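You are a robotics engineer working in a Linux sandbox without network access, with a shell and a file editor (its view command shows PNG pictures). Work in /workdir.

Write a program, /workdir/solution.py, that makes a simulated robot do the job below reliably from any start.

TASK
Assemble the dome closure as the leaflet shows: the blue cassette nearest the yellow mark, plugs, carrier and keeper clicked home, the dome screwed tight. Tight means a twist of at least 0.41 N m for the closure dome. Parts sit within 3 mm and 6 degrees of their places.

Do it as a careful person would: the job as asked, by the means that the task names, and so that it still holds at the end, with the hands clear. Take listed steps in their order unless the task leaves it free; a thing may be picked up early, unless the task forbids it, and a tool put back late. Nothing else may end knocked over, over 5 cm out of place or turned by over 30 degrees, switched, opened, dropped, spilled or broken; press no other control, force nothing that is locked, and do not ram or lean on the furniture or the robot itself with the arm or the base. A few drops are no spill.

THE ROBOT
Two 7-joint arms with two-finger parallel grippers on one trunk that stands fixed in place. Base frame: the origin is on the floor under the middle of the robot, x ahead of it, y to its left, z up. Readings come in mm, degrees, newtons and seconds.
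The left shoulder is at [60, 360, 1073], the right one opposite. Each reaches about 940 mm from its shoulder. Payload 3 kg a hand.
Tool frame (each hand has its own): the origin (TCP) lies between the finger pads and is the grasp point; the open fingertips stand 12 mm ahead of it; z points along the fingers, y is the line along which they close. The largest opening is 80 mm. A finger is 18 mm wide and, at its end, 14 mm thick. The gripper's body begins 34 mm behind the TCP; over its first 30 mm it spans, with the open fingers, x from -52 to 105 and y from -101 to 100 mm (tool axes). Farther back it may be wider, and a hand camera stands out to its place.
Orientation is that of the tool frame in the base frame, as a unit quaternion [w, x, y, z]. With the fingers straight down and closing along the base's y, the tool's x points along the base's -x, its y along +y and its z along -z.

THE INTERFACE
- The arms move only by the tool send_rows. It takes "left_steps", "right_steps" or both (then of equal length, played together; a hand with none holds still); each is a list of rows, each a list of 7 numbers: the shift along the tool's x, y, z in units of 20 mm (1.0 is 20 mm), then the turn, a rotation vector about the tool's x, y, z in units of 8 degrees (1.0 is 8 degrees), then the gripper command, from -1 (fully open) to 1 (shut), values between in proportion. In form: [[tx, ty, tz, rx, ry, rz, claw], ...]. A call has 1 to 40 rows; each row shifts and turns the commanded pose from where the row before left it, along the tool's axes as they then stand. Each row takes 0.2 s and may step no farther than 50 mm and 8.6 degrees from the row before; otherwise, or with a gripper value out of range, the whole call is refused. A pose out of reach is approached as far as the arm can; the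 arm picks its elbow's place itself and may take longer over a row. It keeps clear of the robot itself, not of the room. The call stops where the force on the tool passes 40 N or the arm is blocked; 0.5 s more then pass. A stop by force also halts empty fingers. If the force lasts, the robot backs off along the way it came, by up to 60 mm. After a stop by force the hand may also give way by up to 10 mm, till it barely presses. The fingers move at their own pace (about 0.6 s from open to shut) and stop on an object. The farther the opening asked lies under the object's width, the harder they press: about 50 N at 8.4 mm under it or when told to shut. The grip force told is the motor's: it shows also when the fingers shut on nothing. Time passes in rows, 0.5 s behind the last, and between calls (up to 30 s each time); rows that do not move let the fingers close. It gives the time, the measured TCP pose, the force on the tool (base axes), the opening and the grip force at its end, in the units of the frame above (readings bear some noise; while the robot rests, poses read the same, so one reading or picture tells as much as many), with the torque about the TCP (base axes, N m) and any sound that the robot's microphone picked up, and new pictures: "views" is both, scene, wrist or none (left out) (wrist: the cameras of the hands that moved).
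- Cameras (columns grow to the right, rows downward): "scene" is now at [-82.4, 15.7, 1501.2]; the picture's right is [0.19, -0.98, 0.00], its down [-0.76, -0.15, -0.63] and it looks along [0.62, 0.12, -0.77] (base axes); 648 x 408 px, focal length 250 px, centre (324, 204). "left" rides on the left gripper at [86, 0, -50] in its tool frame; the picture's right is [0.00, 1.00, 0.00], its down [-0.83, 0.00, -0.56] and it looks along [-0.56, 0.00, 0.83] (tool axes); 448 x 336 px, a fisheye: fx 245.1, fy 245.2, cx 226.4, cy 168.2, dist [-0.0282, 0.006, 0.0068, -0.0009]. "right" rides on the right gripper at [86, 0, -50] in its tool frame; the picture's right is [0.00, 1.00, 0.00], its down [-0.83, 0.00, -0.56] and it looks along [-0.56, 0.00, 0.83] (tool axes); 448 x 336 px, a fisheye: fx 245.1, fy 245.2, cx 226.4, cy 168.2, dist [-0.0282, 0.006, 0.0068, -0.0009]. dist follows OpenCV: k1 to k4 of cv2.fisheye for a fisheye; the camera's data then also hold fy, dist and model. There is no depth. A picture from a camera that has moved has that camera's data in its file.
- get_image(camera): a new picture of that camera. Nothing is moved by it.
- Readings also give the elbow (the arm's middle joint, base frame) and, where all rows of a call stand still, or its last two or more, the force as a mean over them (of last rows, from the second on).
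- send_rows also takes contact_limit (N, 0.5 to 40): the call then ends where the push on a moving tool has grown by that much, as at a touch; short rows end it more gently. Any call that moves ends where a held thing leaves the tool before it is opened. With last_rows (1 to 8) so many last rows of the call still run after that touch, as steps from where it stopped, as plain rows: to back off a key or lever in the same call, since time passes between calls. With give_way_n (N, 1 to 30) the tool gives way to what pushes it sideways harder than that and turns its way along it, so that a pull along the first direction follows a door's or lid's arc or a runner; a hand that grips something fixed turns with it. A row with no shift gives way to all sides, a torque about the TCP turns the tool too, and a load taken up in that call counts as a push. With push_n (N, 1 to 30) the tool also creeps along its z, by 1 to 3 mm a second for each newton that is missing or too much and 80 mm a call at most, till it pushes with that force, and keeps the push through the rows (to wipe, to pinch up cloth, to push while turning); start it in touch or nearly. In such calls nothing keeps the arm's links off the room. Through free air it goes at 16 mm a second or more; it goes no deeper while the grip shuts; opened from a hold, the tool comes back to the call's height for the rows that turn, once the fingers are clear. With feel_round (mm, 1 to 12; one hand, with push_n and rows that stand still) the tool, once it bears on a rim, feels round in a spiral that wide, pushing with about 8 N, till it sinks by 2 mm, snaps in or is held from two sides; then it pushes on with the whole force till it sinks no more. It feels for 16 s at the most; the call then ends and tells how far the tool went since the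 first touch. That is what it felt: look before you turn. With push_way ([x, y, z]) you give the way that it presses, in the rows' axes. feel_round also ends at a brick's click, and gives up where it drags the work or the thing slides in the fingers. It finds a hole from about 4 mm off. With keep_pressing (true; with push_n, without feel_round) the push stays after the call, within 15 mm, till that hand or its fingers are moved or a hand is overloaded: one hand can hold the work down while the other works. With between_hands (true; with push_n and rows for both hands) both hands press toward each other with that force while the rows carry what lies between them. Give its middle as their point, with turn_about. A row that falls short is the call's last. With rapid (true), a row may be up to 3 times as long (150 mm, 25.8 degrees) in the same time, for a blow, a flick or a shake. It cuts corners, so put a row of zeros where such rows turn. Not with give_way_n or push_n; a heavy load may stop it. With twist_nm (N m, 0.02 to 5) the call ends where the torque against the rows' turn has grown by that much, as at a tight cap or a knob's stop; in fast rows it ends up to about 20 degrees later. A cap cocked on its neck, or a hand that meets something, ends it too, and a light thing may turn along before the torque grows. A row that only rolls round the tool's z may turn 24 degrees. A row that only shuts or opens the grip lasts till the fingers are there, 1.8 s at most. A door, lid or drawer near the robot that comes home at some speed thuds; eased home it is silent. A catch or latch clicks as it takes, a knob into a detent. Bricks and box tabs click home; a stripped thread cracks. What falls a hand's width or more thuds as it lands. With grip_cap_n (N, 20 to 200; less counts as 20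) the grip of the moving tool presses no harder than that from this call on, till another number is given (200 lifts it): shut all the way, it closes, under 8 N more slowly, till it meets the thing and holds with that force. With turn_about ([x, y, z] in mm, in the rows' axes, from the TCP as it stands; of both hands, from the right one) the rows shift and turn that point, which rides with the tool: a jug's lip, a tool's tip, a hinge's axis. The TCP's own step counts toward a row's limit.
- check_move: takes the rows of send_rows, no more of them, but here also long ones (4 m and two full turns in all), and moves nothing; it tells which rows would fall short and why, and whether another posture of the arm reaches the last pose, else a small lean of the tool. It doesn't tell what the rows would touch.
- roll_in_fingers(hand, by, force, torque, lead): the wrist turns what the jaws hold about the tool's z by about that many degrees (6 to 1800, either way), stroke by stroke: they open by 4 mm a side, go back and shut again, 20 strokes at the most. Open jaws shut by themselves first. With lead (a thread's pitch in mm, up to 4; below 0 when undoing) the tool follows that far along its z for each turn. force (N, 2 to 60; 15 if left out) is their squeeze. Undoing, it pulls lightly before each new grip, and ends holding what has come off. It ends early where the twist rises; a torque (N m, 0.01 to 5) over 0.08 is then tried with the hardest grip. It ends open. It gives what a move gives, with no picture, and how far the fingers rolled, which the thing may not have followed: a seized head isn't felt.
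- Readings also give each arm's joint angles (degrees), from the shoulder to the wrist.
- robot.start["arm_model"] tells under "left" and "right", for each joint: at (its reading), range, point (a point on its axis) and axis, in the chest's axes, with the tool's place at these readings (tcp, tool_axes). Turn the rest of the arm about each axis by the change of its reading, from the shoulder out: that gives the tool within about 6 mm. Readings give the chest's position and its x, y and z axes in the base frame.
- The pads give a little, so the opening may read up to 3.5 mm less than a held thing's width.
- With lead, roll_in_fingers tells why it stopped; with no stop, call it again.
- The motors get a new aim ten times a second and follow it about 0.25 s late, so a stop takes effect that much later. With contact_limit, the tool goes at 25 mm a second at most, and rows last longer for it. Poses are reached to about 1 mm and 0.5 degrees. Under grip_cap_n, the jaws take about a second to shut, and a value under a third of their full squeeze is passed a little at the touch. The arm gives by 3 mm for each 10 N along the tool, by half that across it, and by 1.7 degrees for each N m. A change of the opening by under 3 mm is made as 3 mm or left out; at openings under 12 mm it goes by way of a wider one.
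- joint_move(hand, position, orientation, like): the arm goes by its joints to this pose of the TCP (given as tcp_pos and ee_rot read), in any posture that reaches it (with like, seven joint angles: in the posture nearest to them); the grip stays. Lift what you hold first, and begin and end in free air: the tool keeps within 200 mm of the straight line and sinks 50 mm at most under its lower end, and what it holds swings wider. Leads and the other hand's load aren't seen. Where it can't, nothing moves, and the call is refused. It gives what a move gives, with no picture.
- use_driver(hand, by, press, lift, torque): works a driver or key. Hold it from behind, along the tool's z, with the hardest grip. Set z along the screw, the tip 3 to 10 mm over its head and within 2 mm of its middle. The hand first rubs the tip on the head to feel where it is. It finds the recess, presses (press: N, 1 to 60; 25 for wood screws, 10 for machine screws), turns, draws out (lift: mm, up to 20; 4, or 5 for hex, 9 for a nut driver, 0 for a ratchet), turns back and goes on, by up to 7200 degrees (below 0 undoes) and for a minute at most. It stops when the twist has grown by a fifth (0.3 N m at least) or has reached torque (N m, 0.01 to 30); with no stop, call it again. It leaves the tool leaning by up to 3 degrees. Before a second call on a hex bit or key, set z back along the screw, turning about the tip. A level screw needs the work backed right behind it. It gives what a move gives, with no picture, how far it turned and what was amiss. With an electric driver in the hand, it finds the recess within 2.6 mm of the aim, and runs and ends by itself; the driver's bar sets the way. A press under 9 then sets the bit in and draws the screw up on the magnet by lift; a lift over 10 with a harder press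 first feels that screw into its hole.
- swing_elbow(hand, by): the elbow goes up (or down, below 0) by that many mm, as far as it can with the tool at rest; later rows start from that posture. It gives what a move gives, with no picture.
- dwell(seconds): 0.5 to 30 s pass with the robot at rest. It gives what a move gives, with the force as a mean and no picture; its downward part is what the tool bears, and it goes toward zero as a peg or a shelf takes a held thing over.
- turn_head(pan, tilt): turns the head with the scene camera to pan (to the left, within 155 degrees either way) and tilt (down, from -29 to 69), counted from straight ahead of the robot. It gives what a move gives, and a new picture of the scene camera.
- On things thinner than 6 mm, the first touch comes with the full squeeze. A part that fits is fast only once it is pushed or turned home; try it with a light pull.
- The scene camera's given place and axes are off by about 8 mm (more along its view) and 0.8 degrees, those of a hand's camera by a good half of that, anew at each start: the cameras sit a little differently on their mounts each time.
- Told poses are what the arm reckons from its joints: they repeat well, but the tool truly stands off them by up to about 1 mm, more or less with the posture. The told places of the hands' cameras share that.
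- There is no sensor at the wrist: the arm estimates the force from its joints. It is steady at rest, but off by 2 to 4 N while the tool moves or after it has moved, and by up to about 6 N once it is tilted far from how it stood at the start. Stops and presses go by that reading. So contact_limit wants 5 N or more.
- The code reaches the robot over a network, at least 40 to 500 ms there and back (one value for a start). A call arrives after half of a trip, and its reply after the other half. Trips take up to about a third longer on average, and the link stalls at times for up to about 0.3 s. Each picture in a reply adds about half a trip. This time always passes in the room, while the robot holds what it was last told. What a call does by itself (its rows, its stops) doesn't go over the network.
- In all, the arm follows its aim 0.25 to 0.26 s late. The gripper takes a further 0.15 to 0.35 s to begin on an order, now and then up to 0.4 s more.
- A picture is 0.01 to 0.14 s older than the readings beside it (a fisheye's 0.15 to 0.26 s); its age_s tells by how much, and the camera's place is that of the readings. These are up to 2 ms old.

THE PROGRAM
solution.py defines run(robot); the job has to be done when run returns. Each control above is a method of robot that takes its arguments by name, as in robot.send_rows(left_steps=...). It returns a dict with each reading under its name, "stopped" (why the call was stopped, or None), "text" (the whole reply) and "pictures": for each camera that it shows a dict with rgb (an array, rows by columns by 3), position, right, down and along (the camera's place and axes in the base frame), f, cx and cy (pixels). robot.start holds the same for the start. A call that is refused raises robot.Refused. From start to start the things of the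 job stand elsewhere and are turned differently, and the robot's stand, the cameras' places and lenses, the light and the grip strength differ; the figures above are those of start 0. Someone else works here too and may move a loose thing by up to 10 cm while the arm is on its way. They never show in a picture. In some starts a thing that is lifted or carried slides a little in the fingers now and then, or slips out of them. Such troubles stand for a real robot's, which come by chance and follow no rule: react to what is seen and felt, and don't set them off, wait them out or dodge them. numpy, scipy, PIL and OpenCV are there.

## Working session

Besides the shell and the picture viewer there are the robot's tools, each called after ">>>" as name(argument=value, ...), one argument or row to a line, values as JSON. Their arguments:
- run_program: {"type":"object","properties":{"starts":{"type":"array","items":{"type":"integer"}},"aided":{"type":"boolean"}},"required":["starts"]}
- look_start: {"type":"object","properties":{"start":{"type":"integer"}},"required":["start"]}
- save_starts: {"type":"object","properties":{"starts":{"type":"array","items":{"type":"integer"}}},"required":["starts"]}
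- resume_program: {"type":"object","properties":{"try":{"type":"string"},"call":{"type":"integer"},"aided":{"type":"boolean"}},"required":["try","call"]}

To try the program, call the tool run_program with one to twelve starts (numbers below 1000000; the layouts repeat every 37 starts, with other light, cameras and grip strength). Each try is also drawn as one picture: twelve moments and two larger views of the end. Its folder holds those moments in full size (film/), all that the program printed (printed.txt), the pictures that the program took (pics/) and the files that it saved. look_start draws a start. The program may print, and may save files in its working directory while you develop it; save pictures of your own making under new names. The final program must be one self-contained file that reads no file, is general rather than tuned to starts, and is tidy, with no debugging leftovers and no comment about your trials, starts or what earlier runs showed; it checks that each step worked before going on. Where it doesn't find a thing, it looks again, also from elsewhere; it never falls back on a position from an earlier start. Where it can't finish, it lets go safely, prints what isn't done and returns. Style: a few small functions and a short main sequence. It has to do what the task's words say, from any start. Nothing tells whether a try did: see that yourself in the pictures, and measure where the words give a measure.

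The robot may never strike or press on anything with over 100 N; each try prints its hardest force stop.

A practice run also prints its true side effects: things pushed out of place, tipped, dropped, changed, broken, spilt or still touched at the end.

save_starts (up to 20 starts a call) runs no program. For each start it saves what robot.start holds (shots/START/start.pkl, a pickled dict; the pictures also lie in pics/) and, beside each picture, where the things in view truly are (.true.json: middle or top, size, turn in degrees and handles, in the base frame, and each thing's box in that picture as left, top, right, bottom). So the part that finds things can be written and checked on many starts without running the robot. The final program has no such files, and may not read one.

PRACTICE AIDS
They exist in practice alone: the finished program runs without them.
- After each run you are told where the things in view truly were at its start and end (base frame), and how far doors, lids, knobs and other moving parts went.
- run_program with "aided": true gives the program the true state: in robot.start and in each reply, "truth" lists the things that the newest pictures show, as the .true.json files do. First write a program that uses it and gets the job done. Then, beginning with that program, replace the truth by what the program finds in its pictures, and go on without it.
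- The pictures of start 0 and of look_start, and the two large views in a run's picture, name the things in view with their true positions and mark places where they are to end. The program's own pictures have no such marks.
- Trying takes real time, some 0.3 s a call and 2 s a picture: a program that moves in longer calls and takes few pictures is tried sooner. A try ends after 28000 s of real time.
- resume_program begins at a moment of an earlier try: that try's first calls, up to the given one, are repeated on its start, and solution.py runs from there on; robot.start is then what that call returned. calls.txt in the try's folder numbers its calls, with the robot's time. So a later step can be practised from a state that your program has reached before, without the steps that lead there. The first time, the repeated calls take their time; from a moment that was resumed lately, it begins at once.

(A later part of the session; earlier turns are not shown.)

```bash
cd /workdir/dev; ls; wc -l p*.py; cat p00_head.py p10_geom.py p20_parts.py
```

```text
build.sh
c1.py
c2.py
c3.py
cl.py
e1.py
e2.py
e3.py
e4.py
ed.py
f1.py
f2.py
f3.py
f4.py
f5.py
f6.py
fake.py
h1.py
h2.py
h3.py
h4.py
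kin0.py
lg.py
lib0.py
load.py
m1.pkl
m1.py
m2.py
m3.pkl
m3.py
m4.py
m5.py
meas.py
mkres.py
o.sh
p00_head.py
p10_geom.py
p20_parts.py
p30_vision.py
p40_arm.py
p50_plan.py
p55_find.py
p60_bench.py
p70_steps.py
p80_screw.py
pv.py
q1.py
q2.py
rp.py
sh2.py
sheet.py
sv.py
sv2.py
t1.py
t10.py
t11.py
t12.py
t13.py
t2.py
t3.py
t4.py
t5.py
t6.py
t7.py
t8.py
t9.py
u1.py
u2.py
u3.py
u4.py
u5.py
u6.py
u7.py
u8.py
u9.py
vis0.py
x1.py
x2.py
x3.py
x4.py
x5.py
x6.py
x_lib.py
x_log.py
x_res.py
x_truth.py
   13 p00_head.py
  161 p10_geom.py
   47 p20_parts.py
  170 p30_vision.py
  227 p40_arm.py
  176 p50_plan.py
  107 p55_find.py
  113 p60_bench.py
  233 p70_steps.py
  153 p80_screw.py
   10 pv.py
 1410 total
"""Assembles the dome closure: ring, plugs, carrier, cassettes, keeper, dome."""
from collections import namedtuple
from contextlib import suppress
from copy import copy
from functools import cached_property, lru_cache, reduce
from itertools import islice, permutations, product

import cv2
import numpy as np
from scipy.fft import irfft2, rfft2
from scipy.spatial.transform import Rotation


# ---------------------------------------------------------------- geometry
# Lengths are in mm, angles in degrees; a pose is a 4 x 4 matrix.

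TABLE = 740.0
UP = np.array([0.0, 0.0, 1.0])
inv = np.linalg.inv


def unit(v):
    v = np.asarray(v, float)
    return v / np.maximum(np.linalg.norm(v, axis=-1, keepdims=True), 1e-9)


def shift(x=0.0, y=0.0, z=0.0):
    pose = np.eye(4)
    pose[:3, 3] = x, y, z
    return pose


def turn(x=0.0, y=0.0, z=0.0):
    pose = np.eye(4)
    pose[:3, :3] = cv2.Rodrigues(np.radians([float(x), float(y), float(z)]))[0]
    return pose


def nudge(six):
    return shift(*six[:3]) @ turn(*six[3:6])


def turn_between(a, b):
    """Rotation vector that takes pose a to pose b, in a's axes."""
    return Rotation.from_matrix(a[:3, :3].T @ b[:3, :3]).as_rotvec(degrees=True)


def apply(pose, points):
    return np.asarray(points, float) @ pose[:3, :3].T + pose[:3, 3]


def lifted(pose, height):
    return shift(z=height) @ pose


def apart(a, b):
    """How far poses differ, with a degree counted as 2 mm."""
    return np.linalg.norm((a - b)[..., :3, :] * [81, 81, 81, 1], axis=(-2, -1))


def lean(pose):
    """How far a tool's fingers are from pointing straight down."""
    return np.degrees(np.arccos(np.clip(-pose[..., 2, 2], -1, 1)))


def box(x0, x1, y0, y1, z0, z1, solid=True, seen=True):
    low, high = np.array([x0, y0, z0], float), np.array([x1, y1, z1], float)
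    return Block(False, (low + high) / 2, np.abs(high - low) / 2, solid, seen)


def cyl(r, z0, z1, x=0.0, y=0.0, solid=True, seen=True):
    return Block(True, np.array([x, y, (z0 + z1) / 2]), np.array([r, r, (z1 - z0) / 2]), solid, seen)


Block = namedtuple("Block", "round mid half solid seen")


class Shape:
    """Boxes and upright cylinders, added or cut away in turn; 'seen' ones give edges to match."""

    def __init__(self, *blocks):
        self.blocks = blocks
        low = np.min([b.mid - b.half for b in blocks], axis=0)
        high = np.max([b.mid + b.half for b in blocks], axis=0)
        self.mid, self.half = (low + high) / 2, (high - low) / 2
        self.cell = max(self.half.max() / 14, 1.2)

    def distance(self, points):
        result = np.full(points.shape[:-1], 1e6)
        for b in self.blocks:
            d = np.abs(points - b.mid)
            if b.round:
                parts = [np.hypot(d[..., 0], d[..., 1]) - b.half[0], d[..., 2] - b.half[2]]
            else:
                parts = [d[..., i] - b.half[i] for i in range(3)]
            d = np.sqrt(sum(np.maximum(p, 0) ** 2 for p in parts)) + np.minimum(reduce(np.maximum, parts), 0)
            result = np.minimum(result, d) if b.solid else np.maximum(result, -d)
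        return result

    def _spread(self, length):
        n = max(int(length / min(0.8 * self.cell, 2.5)), 1)
        return (np.arange(n) + 0.5) / n * 2 - 1

    @cached_property
    def creases(self):
        """Points on the sharp outer edges, and the edges' directions there."""
        points, ways = [], []
        for b in (b for b in self.blocks if b.seen):
            if b.round:
                for end, a in product((-1, 1), np.pi * self._spread(2 * np.pi * b.half[0])):
                    points.append(b.mid + b.half * [np.cos(a), np.sin(a), end])
                    ways.append([-np.sin(a), np.cos(a), 0])
                continue
            for axis, s, t in product(range(3), (-1, 1), (-1, 1)):
                for u in self._spread(2 * b.half[axis]):
                    points.append(b.mid + b.half * np.roll([u, s, t], axis))
                    ways.append(np.eye(3)[axis])
        points, ways = np.array(points), np.array(ways)
        a = unit(np.cross(ways, UP) + np.abs(ways[:, 2:]) * [1, 0, 0])
        b = np.cross(ways, a)
        filled = sum(self.distance(points + 0.2 * (s * a + t * b)) < 0 for s, t in product((-1, 1), repeat=2))
        return points[filled == 1], ways[filled == 1]

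    @cached_property
    def skin(self):
        """Points on the solid blocks' edges and flanks, for finding collisions."""
        points = []
        for b in (b for b in self.blocks if b.solid):
            if b.round:
                angles, heights = np.arange(24) * np.pi / 12, np.linspace(-1, 1, 2 + int(b.half[2] / 10))
                points += [b.mid + b.half * [np.cos(a), np.sin(a), h] for a, h in product(angles, heights)]
            else:
                points += [b.mid + b.half * np.roll([u, s, t], axis) for axis, s, t in product(range(3), (-1, 1), (-1, 1))
                           for u in np.linspace(-1, 1, 3 + int(b.half[axis] / 5))]
        return np.array(points)

    @cached_property
    def cloud(self):
        """Points that lie densely over the whole surface, for drawing silhouettes."""
        grid = np.stack(np.meshgrid(*(np.linspace(m - h, m + h, 2 + int(3 * h / self.cell))
                                      for m, h in zip(self.mid, self.half - 0.2))), -1).reshape(-1, 3)
        return grid[np.abs(self.distance(grid) / self.cell + 0.4) < 0.4]

    def gap(self, pose, other, other_pose, enough=40.0):
        """The distance to another shape (below 0 where they overlap), counted up to 'enough'."""
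        result, relative = enough, inv(other_pose) @ pose
        for a, b, a_in_b in ((self, other, relative), (other, self, inv(relative))):
            points = apply(a_in_b, a.skin)
            near = (np.abs(points - b.mid) < b.half + result).all(1)
            result = b.distance(points[near]).min(initial=result)
        return result

    def outline(self, eye):
        """The creases, and the cylinders' flanks as seen from the eye."""
        points, ways = map(list, self.creases)
        for b in (b for b in self.blocks if b.round and b.solid and b.seen):
            d = eye[:2] - b.mid[:2]
            if np.hypot(*d) > 1.05 * b.half[0]:
                for side, u in product((-1, 1), self._spread(2 * b.half[2])):
                    a = np.arctan2(d[1], d[0]) + side * np.arccos(b.half[0] / np.hypot(*d))
                    points.append(b.mid + b.half * [np.cos(a), np.sin(a), u])
                    ways.append(UP)
        return np.array(points), np.array(ways)

    def crossed(self, starts, ways, reach):
        """Whether each ray passes through the shape within its reach."""
        ways = np.where(np.abs(ways) < 1e-9, 1e-9, ways)
        a, b = (self.mid - self.half - starts) / ways, (self.mid + self.half - starts) / ways
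        enter = np.maximum(np.minimum(a, b).max(1), 0)
        leave = np.minimum(np.maximum(a, b).min(1), reach)
        hit = enter < leave
        depth = enter[hit, None] + (leave - enter)[hit, None] * np.linspace(0.02, 1, 40) ** 1.6
        hit[hit] = (self.distance(starts[hit, None] + depth[..., None] * ways[hit, None]) < -0.12).any(1)
        return hit


# ---------------------------------------------------------------- the parts
# Each part's frame has its origin under its middle and stands as the part is assembled.
# The base's lugs lie along its x; its yellow mark is on the -y side.

BASE = Shape(
    cyl(45, 0, 16, seen=False), cyl(53, 16, 23.6, seen=False), cyl(42, 23.6, 42, seen=False),
    box(-57, 57, -11, 11, 4, 23.6, seen=False), box(-93, 93, -11, 11, 4, 23.6),
    cyl(3.9, 4, 23.6, x=82.1, solid=False), cyl(3.9, 4, 23.6, x=-82.1, solid=False),
    cyl(40, 42, 44.3), box(-32.2, 32.2, -18.2, 18.2, 44.3, 52), box(-30.5, 30.5, -16.5, 16.5, 44.3, 52, solid=False),
    *(cyl(r, 44.3, 51.2, y=y, solid=r > 8) for y in (-29, 29) for r in (9.2, 7.2)))
RING = Shape(cyl(49, 0, 8), cyl(42.9, 0, 8, solid=False))
PLUG = Shape(cyl(6, 0, 7.9), cyl(7.95, 7.9, 21.5))
CARRIER = Shape(box(-29, 29, -15, 15, 0, 67.6), box(-21.1, 21.1, -15, 15, 9.5, 67.6, solid=False))
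CASSETTE = Shape(box(-24.5, 24.5, -3, 3, 0, 79.8))
KEEPER = Shape(box(-27.9, 27.9, -15.4, 15.4, 0, 13.7))
DOME = Shape(cyl(47, 0, 116), cyl(43.7, 0, 112, solid=False), cyl(47, 116, 118, seen=False),
             cyl(41, 118, 125, seen=False), cyl(31, 125, 130, seen=False), cyl(21.9, 130, 144))
STAND = Shape(box(-36, 36, -64, 64, 0, 8), *(box(-28.2, 28.2, y - 6.5, y + 6.5, 8, 26) for y in (-42, 0, 42)))
LEAFLET = Shape(box(-210.3, 210.3, 0, 2, 3.5, 306.5), box(-210, 210, 2, 80, 40, 290, seen=False),
                *(box(-201, 201, 0, 0.5, z, z + 87, solid=False) for z in (11.5, 99.5, 187.5)))

# The edges of one finger that its hand's camera sees, from the face of its pad.
FINGER_EDGES = np.array([
    [8.59, 1.01, 9.23, 8.69, 8.01, 9.28], [8.79, 9.48, -4.5, 8.55, 9.47, 8.49],
    [-8.93, 1.0, -5.83, -9.05, 6.99, -5.91], [7.0, 8.13, -6.32, -7.0, 8.12, -6.31],
    [8.84, 9.2, -8.18, 9.8, 15.78, -19.65], [8.74, 14.31, 8.0, 8.73, 14.47, -3.99],
    [9.22, 16.03, -7.35, 9.74, 24.23, -20.49], [-9.46, 9.18, -8.14, -10.39, 14.56, -17.22]]).reshape(-1, 2, 3)
CAMERA_MOUNT = shift(86, 0, -50.6) @ turn(y=-34.2) @ turn(z=90)


class Fingers(Shape):
    """A hand's fingers and body, in its tool frame."""

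    def __init__(self, opening):
        self.pad = opening / 2
        steps = ((0, 15.5, -7, 12.2), (7, 22, -16, -7), (11, 27, -36, -16))
        super().__init__(box(-22, 22, -103, 103, -110, -33),
                         *(box(-10, 10, s * (self.pad + a - 0.5), s * (self.pad + b), z0, z1)
                           for s in (-1, 1) for a, b, z0, z1 in steps))

    def outline(self, eye):
        ends = FINGER_EDGES + [0, self.pad, 0]
        a, b = np.concatenate([ends, ends * [1, -1, 1]]).transpose(1, 0, 2)
        t = np.linspace(0, 1, 10)[:, None, None]
        return (a + t * (b - a)).reshape(-1, 3), np.tile(unit(b - a), (10, 1))
```

```bash
cd /workdir/dev; cat p40_arm.py p50_plan.py
```

```text
# ---------------------------------------------------------------- the arms

DOWN = turn(y=180)
HAND = Shape(box(-21, 21, -103, 103, -112, -34), box(-52, -21, -18, 18, -86, -46), cyl(48, -290, -112),
             box(21, 106, -22, 22, -90, -47), box(106, 119, -22, 22, -90, -62))


class Trouble(Exception):
    """A step did not go as it should."""


class Moved(Trouble):
    """A thing is no longer where it was seen."""


class Chain:
    """An arm's kinematics, for many postures at once."""

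    def __init__(self, model, chest):
        self.rest = np.radians(model["at"])
        self.low, self.high = np.radians(model["range"]).T
        self.low[3] = max(self.low[3], np.radians(20))  # the elbow is stretched out before its stop
        self.points, self.axes = np.add(model["point"], chest), unit(model["axis"])
        self.tool = shift(*np.add(model["tcp"], chest))
        self.tool[:3, :3] = Rotation.from_matrix(np.transpose(model["tool_axes"])).as_matrix()

    def forward(self, angles):
        """Tool poses, and a point on and the direction of each joint's axis."""
        pose, points, axes = np.tile(np.eye(4), (len(angles), 1, 1)), [], []
        for point, axis, angle in zip(self.points, self.axes, (angles - self.rest).T[..., None, None]):
            points.append(pose[:, :3, :3] @ point + pose[:, :3, 3])
            axes.append(pose[:, :3, :3] @ axis)
            k = np.cross(np.eye(3), axis)
            pose[:, :3, :3] = pose[:, :3, :3] @ (np.eye(3) + np.sin(angle) * k + (1 - np.cos(angle)) * k @ k)
            pose[:, :3, 3] = points[-1] - pose[:, :3, :3] @ point
        return pose @ self.tool, np.stack(points, 1), np.stack(axes, 1)

    def strain(self, angles):
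        """A cost that grows near the joints' limits and as the elbow swings out, and its slope."""
        half = (self.high - self.low) / 2
        u, swing = (angles - self.low) / half - 1, angles * [0, 0, 1, 0, 0, 0, 0]
        return (2 * u ** 8 + 0.1 * u ** 2 + 0.3 * swing ** 2).sum(1), (16 * u ** 7 + 0.2 * u) / half + 0.6 * swing

    def solve(self, goals, angles):
        """Joint angles for the goals, found from the given ones, and their strain (inf if out of reach)."""
        for ease in [0.12] * 30 + [0] * 6:
            pose, points, axes = self.forward(angles)
            twist = Rotation.from_matrix(goals[:, :3, :3] @ pose[:, :3, :3].transpose(0, 2, 1)).as_rotvec()
            error = np.hstack([(goals - pose)[:, :3, 3] / 300, twist])
            moves = np.concatenate([np.cross(axes, pose[:, None, :3, 3] - points) / 300, axes], 2)
            step = -ease * self.strain(angles)[1].clip(-1, 1)
            rest = error - (step[:, None] @ moves)[:, 0]
            step += (moves @ np.linalg.solve(moves.transpose(0, 2, 1) @ moves + 0.002 * np.eye(6), rest[..., None]))[..., 0]
            step /= np.maximum(1, np.abs(step).max(1, keepdims=True) / 0.5)
            angles = np.clip(angles + step, self.low + 0.12, self.high - 0.12)
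        return angles, np.where(np.linalg.norm(error, axis=1) < 0.003, self.strain(angles)[0], np.inf)

    def postures(self, goals):
        """The least strained joint angles for each goal, and that strain."""
        seeds = self.rest * [1, 1, 0, 1, 0, 1, 0] + np.radians([[0] * 6 + [roll] for roll in (-150, -45, 60)])
        angles, strain = self.solve(np.repeat(goals, 3, axis=0), np.tile(seeds, (len(goals), 1)))
        best = np.arange(len(goals)) * 3 + strain.reshape(-1, 3).argmin(1)
        return angles[best], strain[best]


@lru_cache(maxsize=None)
def fingers(opening):
    return Fingers(opening)


def clearance(things, tool, opening, joints=None, load=None):
    """The least distance of a hand, its forearm (given the joints' points) and its load from the things."""
    bodies = [(HAND, tool), (fingers(round(opening)), tool)] + ([(load.shape, tool @ load.in_hand)] if load else [])
    least = min(apply(tool, HAND.skin)[:, 2].min() - TABLE, 40)
    for thing in (t for t in things if t.pose is not None and t is not load):
        for shape, pose in bodies:
            least = shape.gap(pose, thing.shape, thing.pose, least) if least > 0 else least
        if joints is not None:
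            forearm = np.linspace(joints[3], joints[4], 6)
            least = min(least, thing.shape.distance(apply(inv(thing.pose), forearm)).min() - 95, joints[4, 2] - TABLE - 85)
    return least


class Arm:
    """One arm: its readings, its camera and its moves among the things."""

    def __init__(self, robot, side, things):
        self.robot, self.side, self.things, self.reply = robot, side, things, robot.start
        self.chain = Chain(robot.start["arm_model"][side], robot.start["chest position"])
        self.mount, self.opening, self.load, self.clicks, self.tried = CAMERA_MOUNT, 80.0, None, 0, []
        self.outward = 1 if side == "left" else -1
        self.home = shift(300, 460 * self.outward, 1130) @ DOWN

    def read(self, name):
        return np.array(self.reply[f"{self.side}_{name}"], float)

    @property
    def pose(self):
        pose = shift(*self.read("tcp_pos"))
        pose[:3, :3] = Rotation.from_quat(np.roll(self.read("ee_rot"), -1)).as_matrix()
        return pose

    @property
    def width(self):
        return float(self.read("width"))

    @property
    def angles(self):
        return np.radians(self.read("joint angles"))

    def order(self, control, **arguments):
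        """Calls one of the robot's controls; returns why it was stopped, if so."""
        try:
            self.reply = control(**arguments)
        except self.robot.Refused as refusal:
            raise Trouble(str(refusal))
        self.clicks += any(word in str(self.reply.get("heard")) for word in ("snap", "click"))
        if self.load:
            self.load.pose = self.pose @ self.load.in_hand
        return self.reply["stopped"]

    def send(self, steps, **options):
        """Plays steps (mm and degrees, in the tool's axes); returns why they were stopped, if so."""
        claw = float(np.clip(1 - self.opening / 40, -1, 1))
        rows = [[*map(float, np.divide(step, [20, 20, 20, 8, 8, 8])), claw] for step in steps]
        return self.order(self.robot.send_rows, **{f"{self.side}_steps": rows}, **options)

    def grip(self, opening, **options):
        self.opening = min(opening, 80.0)
        self.send([np.zeros(6)], **options)
        return self.width

    def glide(self, *goals, pace=25.0, **options):
        """Moves the tool in straight lines through the goals, by 'pace' mm a row; returns why it stopped, if so."""
        steps = []
        for start, goal in zip((self.pose, *goals), goals):
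            way, twist = (inv(start) @ goal)[:3, 3], turn_between(start, goal)
            n = int(max(np.linalg.norm(way) / pace, np.linalg.norm(twist) / 8.4)) + 1
            steps += [np.r_[apply(turn(*-twist * i / n), way), twist] / n for i in range(n)]
        for first in range(0, len(steps), 40):
            if self.send(steps[first:first + 40], **options):
                break
        return self.reply["stopped"]

    def move(self, *goals, **options):
        if self.glide(*goals, **options):
            raise Trouble(self.reply["stopped"])

    def push(self, force):
        """Presses straight down with this force for a moment."""
        self.send([np.zeros(6)] * 7, push_n=force, push_way=(-self.pose[2, :3]).tolist())
        say(self, f'push{force}')

    def look(self):
        self.send([np.zeros(6)], views="wrist")
        return View(self.reply["pictures"][self.side], self.pose @ self.mount, [(fingers(round(self.width)), self.pose)])

    def headroom(self, tool, joints):
        """How far a pose on the way must be raised to pass everything."""
        for rise in range(0, 330, 15):
            pose = lifted(tool, rise)
            lowest = apply(pose @ self.load.in_hand, self.load.shape.skin)[:, 2].min() if self.load else np.inf
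            if min(lowest, pose[2, 3] - 25) > TABLE + 12 and \
                    clearance(self.things, pose, self.width, joints + rise * UP, self.load) > 18:
                return rise
        raise Trouble("no free way")

    def route(self, goal, angles, straight):
        """Stops on the way to the goal, no higher than need be, and their postures."""
        start = self.pose
        legs = 1 + int(max(np.linalg.norm((goal - start)[:3, 3]) / 160, np.abs(angles - self.angles).max() / 0.7))
        postures = np.linspace(self.angles, angles, 5 * legs + 1)
        path, joints, _ = self.chain.forward(postures)
        offsets = straight * (np.linspace(start[:3, 3], goal[:3, 3], len(path)) - path[:, :3, 3])
        path[:, :3, 3] += offsets
        path[0], path[-1] = start, goal
        rises = [self.headroom(*at) for at in zip(path, joints + offsets[:, None])]
        floor = path[::5, 2, 3] + [max(rises[max(k - 4, 0):k + 5]) for k in range(0, len(path), 5)]
        path[::5, 2, 3] = np.minimum(np.maximum.accumulate(floor), np.maximum.accumulate(floor[::-1])[::-1])
        return path[::5], postures[::5]

    def travel(self, goal, angles=None):
        """Goes over the things to the goal, in short legs so that the arm takes the planned postures."""
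        angles = self.chain.postures(goal[None])[0][0] if angles is None else angles
        stops, postures = self.route(goal, angles, straight=True)
        if np.isinf(self.chain.solve(stops, postures)[1]).any():
            note('CURVED', self.side, show(self.pose), show(goal))
            stops, postures = self.route(goal, angles, straight=False)
        self.move(stops[0])
        for stop, posture in zip(stops[1:], postures[1:]):
            self.swing(stop, posture)
        self.move(goal, pace=15, contact_limit=12)

    def swing(self, goal, angles):
        """Goes to the goal by the joints, in the posture nearest to these angles."""
        quaternion = np.roll(Rotation.from_matrix(goal[:3, :3]).as_quat(), 1)
        if self.order(self.robot.joint_move, hand=self.side, position=goal[:3, 3].tolist(),
                      orientation=quaternion.tolist(), like=np.degrees(angles).tolist()):
            raise Trouble(self.reply["stopped"])

    @property
    def parked(self):
        return apart(self.pose, self.home) < 20

    def park(self):
        if not self.parked:
            self.travel(self.home)

    def calibrate(self):
        """Finds how the camera sits on the hand from the edges of its own fingers, turning from a busy background."""
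        for heading in (0, -50, 50, -100, 100):
            if heading:
                self.travel(shift(450, 300 * self.outward, 1080) @ turn(z=heading) @ DOWN)
            sights = []
            for opening in (20, 50, 80):
                self.grip(opening)
                sights.append((View(self.look().lens, CAMERA_MOUNT), Fingers(self.width), np.eye(4)))
            starts = (CAMERA_MOUNT @ shift(*offset) @ inv(CAMERA_MOUNT)
                      for offset in product((-9, -3, 3, 9), (-9, -3, 3, 9), range(-18, 19, 6)))
            fit = max((refine(sights, start, CAMERA_MOUNT, [4, 4, 4, 0.4, 0.4, 0.4], worth=500) for start in starts),
                      key=lambda f: f.quality)
            if fit.quality > 0.66:
                self.mount = inv(fit.pose) @ CAMERA_MOUNT
                return
        raise Trouble(f"the {self.side} camera doesn't show its fingers")


# ---------------------------------------------------------------- ways to hold and move a part

# A grip's pose is the tool's, in the part's frame. A kind of part may be put down in its 'rests' and may also
# have fallen into its 'falls'; let go in one of its 'tips', it sinks onto a rest. It is alike in all its 'spins'.
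# Counted up from its seat, it enters at 'entry', has room for the fingers at 'drop', and is guided from 'catch'.
# One that clicks home has a 'press': the fingertips on its top.
Grip = namedtuple("Grip", "pose width opening cost")
Kind = namedtuple("Kind", "shape rests falls spins grips entry drop catch press tips",
                  defaults=([], (0,), [], 0, 0, 0, None, []))
Way = namedtuple("Way", "cost arm grip tool angles")
Move = namedtuple("Move", "cost pick goal")


def grips(frame, width, opening, pitches, cost=0.0):
    """Grips that close along the frame's y, pitched about it; below 0 the camera is on the lower side."""
    return [Grip(frame @ turn(y=pitch) @ DOWN, width, opening, cost + abs(pitch) / 500) for pitch in pitches]


UPRIGHT, ACROSS, ENDWISE, HALF_TURN = np.eye(4), turn(z=90), turn(x=-90), turn(z=180)
ROUND, TWO_WAY = range(0, 360, 15), (0, 180)
KINDS = {
    "leaflet": Kind(LEAFLET, [turn(x=-29.5)]),
    "stand": Kind(STAND, [UPRIGHT], [], TWO_WAY),
    "base": Kind(BASE, [UPRIGHT], [], TWO_WAY,
                 grips(shift(85, 0, 20), 22, 42, [50, 55]) + grips(shift(-85, 0, 20), 22, 42, [-10, -19, -32])),
    "ring": Kind(RING, [UPRIGHT], [], ROUND,
                 grips(shift(0, 46, 13.7), 6, 26, [0]) + grips(shift(0, 46, 16), 6, 26, [25], 0.5), entry=28, drop=28),
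    "plug": Kind(PLUG, [shift(z=7.9) @ turn(y=90)], [UPRIGHT, shift(z=21.1) @ turn(y=180)], ROUND,
                 grips(shift(z=22), 15.8, 32, [-45, 0]) +
                 grips(shift(z=14.5), 15.8, 32, [-65, -90, 90, 115, 135, -132], 0.2) +
                 grips(shift(z=10.5) @ ENDWISE, 21.3, 38, [0], 0.3) +
                 grips(shift(z=10.5) @ ENDWISE @ HALF_TURN, 21.3, 38, [0], 0.3),
                 entry=7, drop=3, catch=4, press=Grip(shift(z=33.7) @ DOWN, 1, 0, 0), tips=[turn(y=112)]),
    "carrier": Kind(CARRIER, [shift(z=15) @ turn(x=90), UPRIGHT], [shift(z=29) @ turn(y=90)], TWO_WAY,
                    grips(shift(z=57) @ ACROSS, 58, 76, [-45, 0]) +
                    grips(shift(z=30) @ ACROSS, 58, 76, [-65, -90, 90, 115, 135]) +
                    grips(shift(0, 6, 4.8) @ ENDWISE, 9.5, 26, [0, 30], 0.3) +
                    grips(shift(0, 6, 4.8) @ ENDWISE @ HALF_TURN, 9.5, 26, [0, 30], 0.3),
                    entry=8, catch=8.5, press=Grip(shift(z=79.8) @ ACROSS @ DOWN, 38, 38, 0)),
    "cassette": Kind(CASSETTE, [shift(z=3) @ turn(x=90)], [shift(z=8)], TWO_WAY,
                     grips(shift(0, -6, 74) @ ACROSS, 49, 64, [0]) + grips(shift(0, 6, 74) @ ACROSS, 49, 64, [0]) +
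                     grips(shift(0, 12, 80) @ ACROSS, 49, 64, [-45], 0.5),
                     entry=58, catch=12, tips=[turn(x=45), turn(x=-45)]),
    "keeper": Kind(KEEPER, [UPRIGHT], [], TWO_WAY,
                   grips(shift(z=13.7), 31, 48, [0, 20, 40]) + grips(shift(z=13.7) @ ACROSS, 56, 74, [0, 20, 40], 0.1),
                   entry=12, catch=4.5, press=Grip(shift(z=25.9) @ ACROSS @ DOWN, 16, 16, 0)),
    "dome": Kind(DOME, [UPRIGHT, shift(z=47) @ turn(y=90)], [], ROUND,
                 grips(shift(z=143.7), 46, 62, [0]) + grips(shift(z=146.5), 46, 62, [-25, -45, -65]) +
                 grips(shift(-8, 0, 141), 46, 62, [-90], 0.3) + grips(shift(0, 45.3, 1), 3.5, 24, [120, 135, 150], 1.5),
                 entry=100, catch=2.5),
}
TAN, BLACK, GREY, WHITE = (0, 0, 0), (-0.27, -0.08, 0.2), (-0.05, -0.09, 0.18), (0.08, -0.07, 0.15)
RED, ORANGE, GREEN, BLUE = (-0.14, 0.7, 0.07), (-0.12, 0.4, -0.18), (-0.16, -0.5, -0.19), (-0.18, -0.4, 0.55)


class Thing:
    """One of the things on the table; its seat is its assembled pose in the base's frame."""

    def __init__(self, things, name, kind, colour, seat=None):
        self.things, self.name, self.kind, self.colour, self.seat = things, name, KINDS[kind], colour, seat
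        self.shape, self.pose, self.mounted, self.grip, self.in_hand = self.kind.shape, None, {}, None, None
        things.append(self)

    @property
    def others(self):
        return [t for t in self.things if t not in self.pieces and t.pose is not None]

    @property
    def pieces(self):
        """The thing and all that is mounted on it, with their poses in its frame."""
        return {self: UPRIGHT, **self.mounted}

    @property
    def middle(self):
        return apply(self.pose, self.shape.mid)

    def put(self, pose):
        for piece, offset in self.pieces.items():
            piece.pose = pose @ offset


def off_table(tool, opening):
    """The tool pose, raised as far as its fingertips need."""
    corners = list(product((-9, 9), (-opening / 2 - 14, opening / 2 + 14), [12.2]))
    return lifted(tool, max(TABLE + 1.5 - apply(tool, corners)[:, 2].min(), 0))


def workable(tool):
    """Whether the hand's lean, and the slant of the line along which it closes, suit its height."""
    height = tool[2, 3] - TABLE
    return lean(tool) < (92 if height > 120 else 68) and abs(tool[2, 1]) < (0.72 if height > 35 else 0.15)


def best_way(arm, thing, grip, tools, opening, rise):
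    """Of these tool poses, the one that the arm can come to and leave most easily, and has tried least; None if none."""
    tools = np.array([off_table(t, opening) for t in tools if workable(t)])
    if not len(tools):
        return None
    angles, strain = arm.chain.postures(tools)
    if np.isfinite(strain).any():
        near = np.concatenate([tools @ shift(z=-50), lifted(tools, rise)])
        strain = np.maximum(strain, arm.chain.solve(near, np.tile(angles, (2, 1)))[1].reshape(2, -1).max(0))
    strain += sum(0.7 * (apart(tools, tool) < 50) for tool in arm.tried)
    others, best = [t for t in arm.things if t is not thing], None
    for k in np.argsort(strain)[:np.isfinite(strain).sum()]:
        if best and best.cost < strain[k] + 0.1:
            break
        tool, joints = tools[k], arm.chain.forward(angles[k:k + 1])[1][0]
        room = min(clearance(others, tool, opening, joints), clearance(others, tool, grip.width - 1) + 0.5)
        for pose in (tool @ shift(z=-25), tool @ shift(z=-50), lifted(tool, 40)):
            room = min(room, clearance(others, pose, opening)) if room > 0 else room
        cost = strain[k] + 2 / (1 + max(room, 0)) + abs(tool[2, 1])
        if room > 0 and (not best or cost < best.cost):
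            best = Way(cost, arm, grip, tool, angles[k])
    return best


def pickups(arms, thing, pose, skews=(0,)):
    """The ways to take hold of the thing where it has this pose."""
    found = (best_way(arm, thing, grip, [pose @ turn(z=spin) @ grip.pose @ turn(z=skew)
                                         for spin, skew in product(thing.kind.spins, skews)], grip.opening, 40)
             for arm in arms for grip in thing.kind.grips)
    return sorted(filter(None, found), key=lambda way: way.cost + way.grip.cost)


def placing(arm, thing, grip, in_hand, goal):
    """The best way to set the thing at the goal, in any of its like turns."""
    tools = [goal @ turn(z=s) @ inv(in_hand) for s in thing.kind.spins]
    return best_way(arm, thing, grip, tools, grip.width + 10, thing.kind.entry + 20 if goal[2, 3] > TABLE + 35 else 30)


def cheapest_move(picks, thing, pose, goal):
    best = None
    for pick in picks:
        cost = pick.cost + pick.grip.cost
        if best and best.cost < cost + 0.1:
            break
        place = placing(pick.arm, thing, pick.grip, inv(pick.tool) @ pose, goal)
        if place and (not best or cost + place.cost < best.cost):
            best = Move(cost + place.cost, pick, goal)
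    return best


def stages(thing, spots):
    """Poses in which to put the thing down for a new grip: roomy and near ones first."""
    points = np.c_[spots, np.full(len(spots), TABLE + 12)]
    room = np.min([t.shape.distance(apply(inv(t.pose), points)) for t in thing.others], axis=0)
    merit, places = np.minimum(room - thing.shape.half.max(), 60) - 0.2 * np.linalg.norm(spots - [520, 0], axis=1), []
    for _ in range(6):
        places.append(spots[merit.argmax()])
        merit[np.linalg.norm(spots - places[-1], axis=1) < 70] = -np.inf
    for rests, (x, y) in product((thing.kind.rests, thing.kind.tips), places):
        for rest, yaw in product(rests, (0, 45, -45, 90, -90, 180)):
            centred = shift(*-apply(rest, thing.shape.mid)[:2], -apply(rest, thing.shape.skin)[:, 2].min()) @ rest
            top = np.degrees(np.arctan2(rest[1, 2], rest[0, 2]))
            pose = shift(x, y, TABLE) @ turn(z=180 - top + yaw) @ centred
            if all(thing.shape.gap(pose, t.shape, t.pose, 12) >= 12 for t in thing.others):
                yield pose


def plan(arms, thing, seat, stages):
    """The next move for the thing: to its seat, or else to one of the stages, where it can be taken better."""
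    picks = pickups(arms, thing, thing.pose)
    best, makeshift = cheapest_move(picks, thing, thing.pose, seat), None
    picks = picks or pickups(arms, thing, thing.pose, skews=(-25, 25))
    for tried, stage in enumerate(stages if picks else []):
        if best and best.cost < 3 + tried / 3:
            break
        first = cheapest_move(picks, thing, thing.pose, stage)
        second = first and cheapest_move(pickups(arms, thing, stage), thing, stage, seat)
        makeshift = makeshift or first
        if second and (not best or first.cost + second.cost + 0.5 < best.cost):
            best = first._replace(cost=first.cost + second.cost + 0.5)
    return best or makeshift
```

```bash
cd /workdir/dev; cat p55_find.py p60_bench.py
```

```text
# ---------------------------------------------------------------- finding things by colour and silhouette

def level_grid(centre, cell, n):
    steps = np.arange(-n, n + 1) * cell
    return centre + np.dstack([*np.meshgrid(steps, steps), np.zeros((2 * n + 1,) * 2)])


def charts(view, thing, grid):
    """Where on the grid the view is free, where it shows the thing's colours, and where the table's."""
    seen = view.sees(grid)
    return seen, view.likeness(grid, *{piece.colour for piece in thing.pieces}) * seen, view.likeness(grid, TAN) * seen


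def patches(view, thing, most=3):
    """Points low over the table where the view shows a patch of about the thing's colour and size."""
    size = thing.shape.half.max()
    cell = max(size / 4, 5)
    grid = level_grid([*apply(view.pose, 200 * UP)[:2], TABLE + thing.shape.half.min()], cell, int(520 / cell))
    _, colour, table = charts(view, thing, grid)
    within, around, on_table = (cv2.GaussianBlur(chart, (0, 0), spread * size / cell)
                                for chart, spread in ((colour, 0.7), (colour, 1.4), (table, 1.4)))
    blob = (within - around) * (0.1 + on_table)
    peaks = (blob >= cv2.dilate(blob, np.ones((7, 7)))) & (blob > 0.003)
    return grid[peaks][np.argsort(-blob[peaks])[:most]]


def silhouette(view, thing, rest, point):
    """The resting pose near the line of sight to the point that fills its colour best, with a score."""
    shape, cell, eye, mid = thing.shape, thing.shape.cell, view.eye, apply(rest, thing.shape.mid)
    centre = eye + (point - eye) * (eye[2] - TABLE - mid[2]) / (eye[2] - point[2])
    seen, colour, table = charts(view, thing, level_grid(centre, cell, 39))
    gains = np.float32([colour - 0.5 * seen, 0.5 * seen - colour + 0.3 * table])
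    cloud = np.vstack([apply(offset, piece.shape.cloud) for piece, offset in thing.pieces.items()])
    poses = [shift(*centre[:2], TABLE) @ turn(z=yaw) @ shift(*-mid[:2]) @ rest for yaw in range(0, 360, 12)]
    stencils = np.zeros((len(poses), 2, 53, 53), np.float32)
    for pose, (inside, around) in zip(poses, stencils):
        rays = apply(pose, cloud) - eye
        x, y = (np.rint((eye[i] - centre[i] + rays[:, i] * (centre[2] - eye[2]) / np.minimum(rays[:, 2], -1)) / cell) for i in (0, 1))
        keep = np.maximum(np.abs(x), np.abs(y)) <= 26
        inside[26 + y[keep].astype(int), 26 + x[keep].astype(int)] = 1
        filled = cv2.dilate(inside, np.ones((3, 3)))
        inside[:], around[:] = cv2.erode(filled, np.ones((3, 3))), cv2.dilate(filled, np.ones((7, 7))) - filled
    stencils /= stencils.sum((2, 3), keepdims=True) + 1
    scores = irfft2((rfft2(gains, (80, 80)) * rfft2(stencils, (80, 80)).conj()).sum(1))[:, :27, :27]
    tops = scores.max((1, 2))
    peaks = [k for k in np.argsort(-tops) if tops[k] >= max(tops[k - 1], tops[(k + 1) % len(tops)], tops.max() - 0.15)]
    return [(tops[k], shift(*(np.array(cv2.minMaxLoc(scores[k])[3]) - 13) * cell) @ poses[k]) for k in peaks[:3]]


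def measure(views, thing, pose, slack, frame=None, search=16):
    """Fits the thing, with all that is mounted on it, to the views; its slack counts along the base's axes or frame's."""
    pieces = thing.pieces.items()
    sights = [(view.toward(thing, *((p.shape, pose @ o) for p, o in pieces if p is not piece)), piece.shape, offset)
              for view in views for piece, offset in pieces]
    return refine(sights, pose, shift(*apply(pose, thing.shape.mid)) if frame is None else frame, slack, search)


def guesses(views, thing):
    """Distinct resting poses whose silhouettes match in one of the views, with their scores; the best first."""
    shape, found, kept = thing.shape, [], []
    for view in (v.toward(thing) for v in views):
        for point, rest in product(patches(view, thing), thing.kind.rests + thing.kind.falls):
            score, pose = silhouette(view, thing, rest, point)[0]
            found += silhouette(view, thing, rest, apply(pose, shape.mid)) if score > 0.3 else []
    for score, pose in sorted(found, key=lambda f: -f[0]):
        middle, corner = apply(pose, [shape.mid, shape.mid + shape.half])
        free = all(t.shape.distance(apply(inv(t.pose), middle)) > 0.7 * shape.half.min() for t in thing.others)
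        if free and sum(np.abs(corner - k).max() < 3 * shape.cell for k in kept) < 2:
            kept.append(corner)
            yield score, pose


def sheet_guesses(views, thing):
    """Likewise for the leaflet: a white sheet that faces the robot, with the table before it."""
    rest, across = thing.kind.rests[0], range(-195, 196, 65)
    cues = [(apply(rest, list(product(across, [0], (15, 100, 187, 290)))), WHITE, 2),
            (apply(rest, list(product((-230, 230), [0], (60, 150, 240)))), WHITE, -0.5),
            (np.array(list(product(across, [-18], [0]))), TAN, 1)]
    poses = np.array([turn(z=bearing - 90) @ shift(0, far, TABLE) @ turn(z=yaw)
                      for bearing, far, yaw in product(range(-50, 51, 2), range(600, 1150, 25), range(-56, 57, 7))])
    scores = np.zeros(len(poses))
    for view, (points, colour, weight) in product(views, cues):
        points = points @ poses[:, :3, :3].transpose(0, 2, 1) + poses[:, None, :3, 3]
        scores += weight * np.mean((view.likeness(points, colour) - 0.5) * view.sees(points), axis=1) / len(views)
    return ((scores[k], poses[k] @ rest) for k in np.argsort(-scores))


def find(views, thing):
    """Looks for the thing anywhere within reach in these views; returns whether it is found."""
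    fits, doubt, last = [], 1.5 + thing.shape.cell, thing.pose
    poses = list(islice((sheet_guesses if thing.shape is LEAFLET else guesses)(views, thing), 10))
    for score, pose in poses + ([] if last is None else [(poses[0][0] if poses else 0, last)]):
        if fits and score < fits[0][0] - 0.3:
            continue
        fit = measure(views, thing, pose, [doubt, doubt, 0.5, 0.3, 0.3, 5])
        moved = 0 if last is None else min(np.linalg.norm((fit.pose - last)[:2, 3]), 200)
        if fit.quality > 0.4 and fit.pose[0, 3] > 180 and np.hypot(*fit.pose[:2, 3]) < 1150:
            fits.append((score, 0.3 * score + fit.quality + 0.15 * np.log(fit.count) - moved / 1000, fit))
    if fits:
        fit = max(fits, key=lambda f: f[1])[2]
        likes = [fit.pose @ turn(z=spin) for spin in (range(360) if thing.kind.spins is ROUND else thing.kind.spins)]
        like = fit.pose if last is None else min(likes, key=lambda p: np.linalg.norm(turn_between(last, p)))
        note(thing.name, 'found', fit._replace(pose=like), last)
        thing.put(like)
    return bool(fits)


# ---------------------------------------------------------------- keeping track of the table

SLOTS = [shift(0, y, 8) for y in (-42, 0, 42)]
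LOOKOUTS = [[(370, 200, 0), (700, 200, 0)], [(520, 60, -45), (600, 420, 30)],
            [(740, 100, -20), (400, 420, 70)], [(330, 100, -100)]]


class Bench:
    """The arms and the things; the parts are listed in the leaflet's order."""

    def __init__(self, robot):
        things = self.things = []
        self.arms = [Arm(robot, side, things) for side in ("left", "right")]
        self.leaflet = Thing(things, "leaflet", "leaflet", WHITE)
        self.base = Thing(things, "base", "base", BLACK)
        self.dome = Thing(things, "dome", "dome", BLACK, shift(z=41))
        self.cassettes = [Thing(things, f"{name} cassette", "cassette", colour, shift(0, y, 54))
                          for name, colour, y in (("green", GREEN, 9), ("orange", ORANGE, 0), ("blue", BLUE, -9))]
        self.stand = Thing(things, "stand", "stand", BLACK)
        self.carrier = Thing(things, "carrier", "carrier", GREY, shift(z=44.3))
        self.ring = Thing(things, "ring", "ring", ORANGE, shift(z=24))
        self.keeper = Thing(things, "keeper", "keeper", WHITE, shift(z=124.3))
        self.plugs = [Thing(things, f"{name} plug", "plug", RED, shift(0, y, 44.3)) for name, y in (("first", 29), ("second", -29))]
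        self.parts = [self.ring, *self.plugs, self.carrier, *self.cassettes, self.keeper, self.dome]
        self.stand.mounted, self.spots = dict(zip(self.cassettes, SLOTS)), None

    def go(self, way, goal):
        """Takes the way's arm to the goal, with the other one out of its way."""
        for arm in self.arms:
            if arm is not way.arm:
                arm.park()
        way.arm.tried.append(way.tool)
        way.arm.travel(goal, way.angles)

    @property
    def free_arms(self):
        return [arm for arm in self.arms if not arm.load]

    def look_at(self, point, headings=ROUND):
        """A picture from as nearly above the point as a hand can get."""
        for back, height in ((-20, 200), (60, 200), (-20, 320), (110, 320), (240, 320)):
            tools = [shift(*point[:2], TABLE + height) @ turn(z=heading) @ shift(-back) @ DOWN for heading in headings]
            ways = list(filter(None, (best_way(arm, None, Grip(None, 80, 80, 0), tools, 80, 0) for arm in self.free_arms)))
            if ways:
                way = min(ways, key=lambda w: w.cost + np.linalg.norm((w.arm.pose - w.tool)[:3, 3]) / 500)
                self.go(way, way.tool)
                way.arm.grip(80)
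                return [way.arm.look()]
        return []

    def survey(self, missing):
        """Finds these things, looking from more places while one is missing; returns the views."""
        views = []
        for arm in self.arms:
            arm.park()
        for places in LOOKOUTS:
            for arm in self.free_arms:
                arm.grip(80)
                for x, y, heading in places:
                    arm.travel(shift(x, y * arm.outward, 1060) @ turn(z=heading * arm.outward) @ DOWN)
                    views.append(arm.look())
                arm.park()
            missing = [thing for thing in missing if not find(views, thing)]
            if not missing:
                break
        if set(missing) - {self.leaflet}:
            raise Trouble("not found: " + ", ".join(thing.name for thing in missing))
        return views

    def search(self, thing):
        """Finds a thing again that may have been moved or may have fallen."""
        if not find(self.look_at(thing.middle), thing):
            self.survey([thing])

    def take_stock(self):
        """Finds everything, and the spots between the things where a part may be put down."""
        views = self.survey([thing for thing in self.things if thing not in self.cassettes])
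        self.sort_cassettes(views)
        self.find_mark(views)
        hull = cv2.convexHull(np.float32([t.middle[:2] for t in self.things if t is not self.leaflet]))
        self.spots = np.array([spot for spot in product(range(250, 950, 20), range(-700, 700, 20))
                               if cv2.pointPolygonTest(hull, spot, False) >= 0], float)

    def sort_cassettes(self, views):
        """Tells by their colours which cassette stands in which slot."""
        stand, strip = self.stand, np.array([list(product(range(-18, 19, 6), [0], (72, 76)))], float)

        def match(cassette, slot):
            points = apply(stand.pose @ slot, strip)
            return sum(np.mean(v.likeness(points, cassette.colour) * v.shows(v.project(points))) for v in views)

        order = max(permutations(self.cassettes), key=lambda order: sum(map(match, order, SLOTS)))
        if min(map(match, order, SLOTS)) < 0.2:
            raise Trouble("the cassettes' colours aren't seen")
        stand.mounted = dict(zip(order, SLOTS))
        stand.put(stand.pose)

    def find_mark(self, views):
        """Turns the base's frame so that the yellow mark lies on its -y side."""
        base, mark = self.base, np.array(list(product(range(-8, 9, 2), range(-55, -48), (16, 22))), float)
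        heading = np.degrees(np.arctan2(base.pose[1, 0], base.pose[0, 0]))
        for side in (None, 0, 90, -90):
            if side is not None:
                views = self.look_at(base.middle, heading + side + np.array([-20, 0, 20] if side else [0, 180]))
                base.put(measure(views, base, base.pose, FLAT).pose)
            yellow = [max([np.percentile(-sample(v.tints, v.project(apply(base.pose @ flip, mark)))[..., 2], 90) for v in views
                           if v.sees(apply(base.pose @ flip, mark[None])).all()], default=0) for flip in (UPRIGHT, HALF_TURN)]
            note('mark', np.round(yellow, 2))
            if max(yellow) > max(0.25, min(yellow) + 0.18):
                return base.put(base.pose @ (UPRIGHT if yellow[0] > yellow[1] else HALF_TURN))
        raise Trouble("the yellow mark isn't seen")
```

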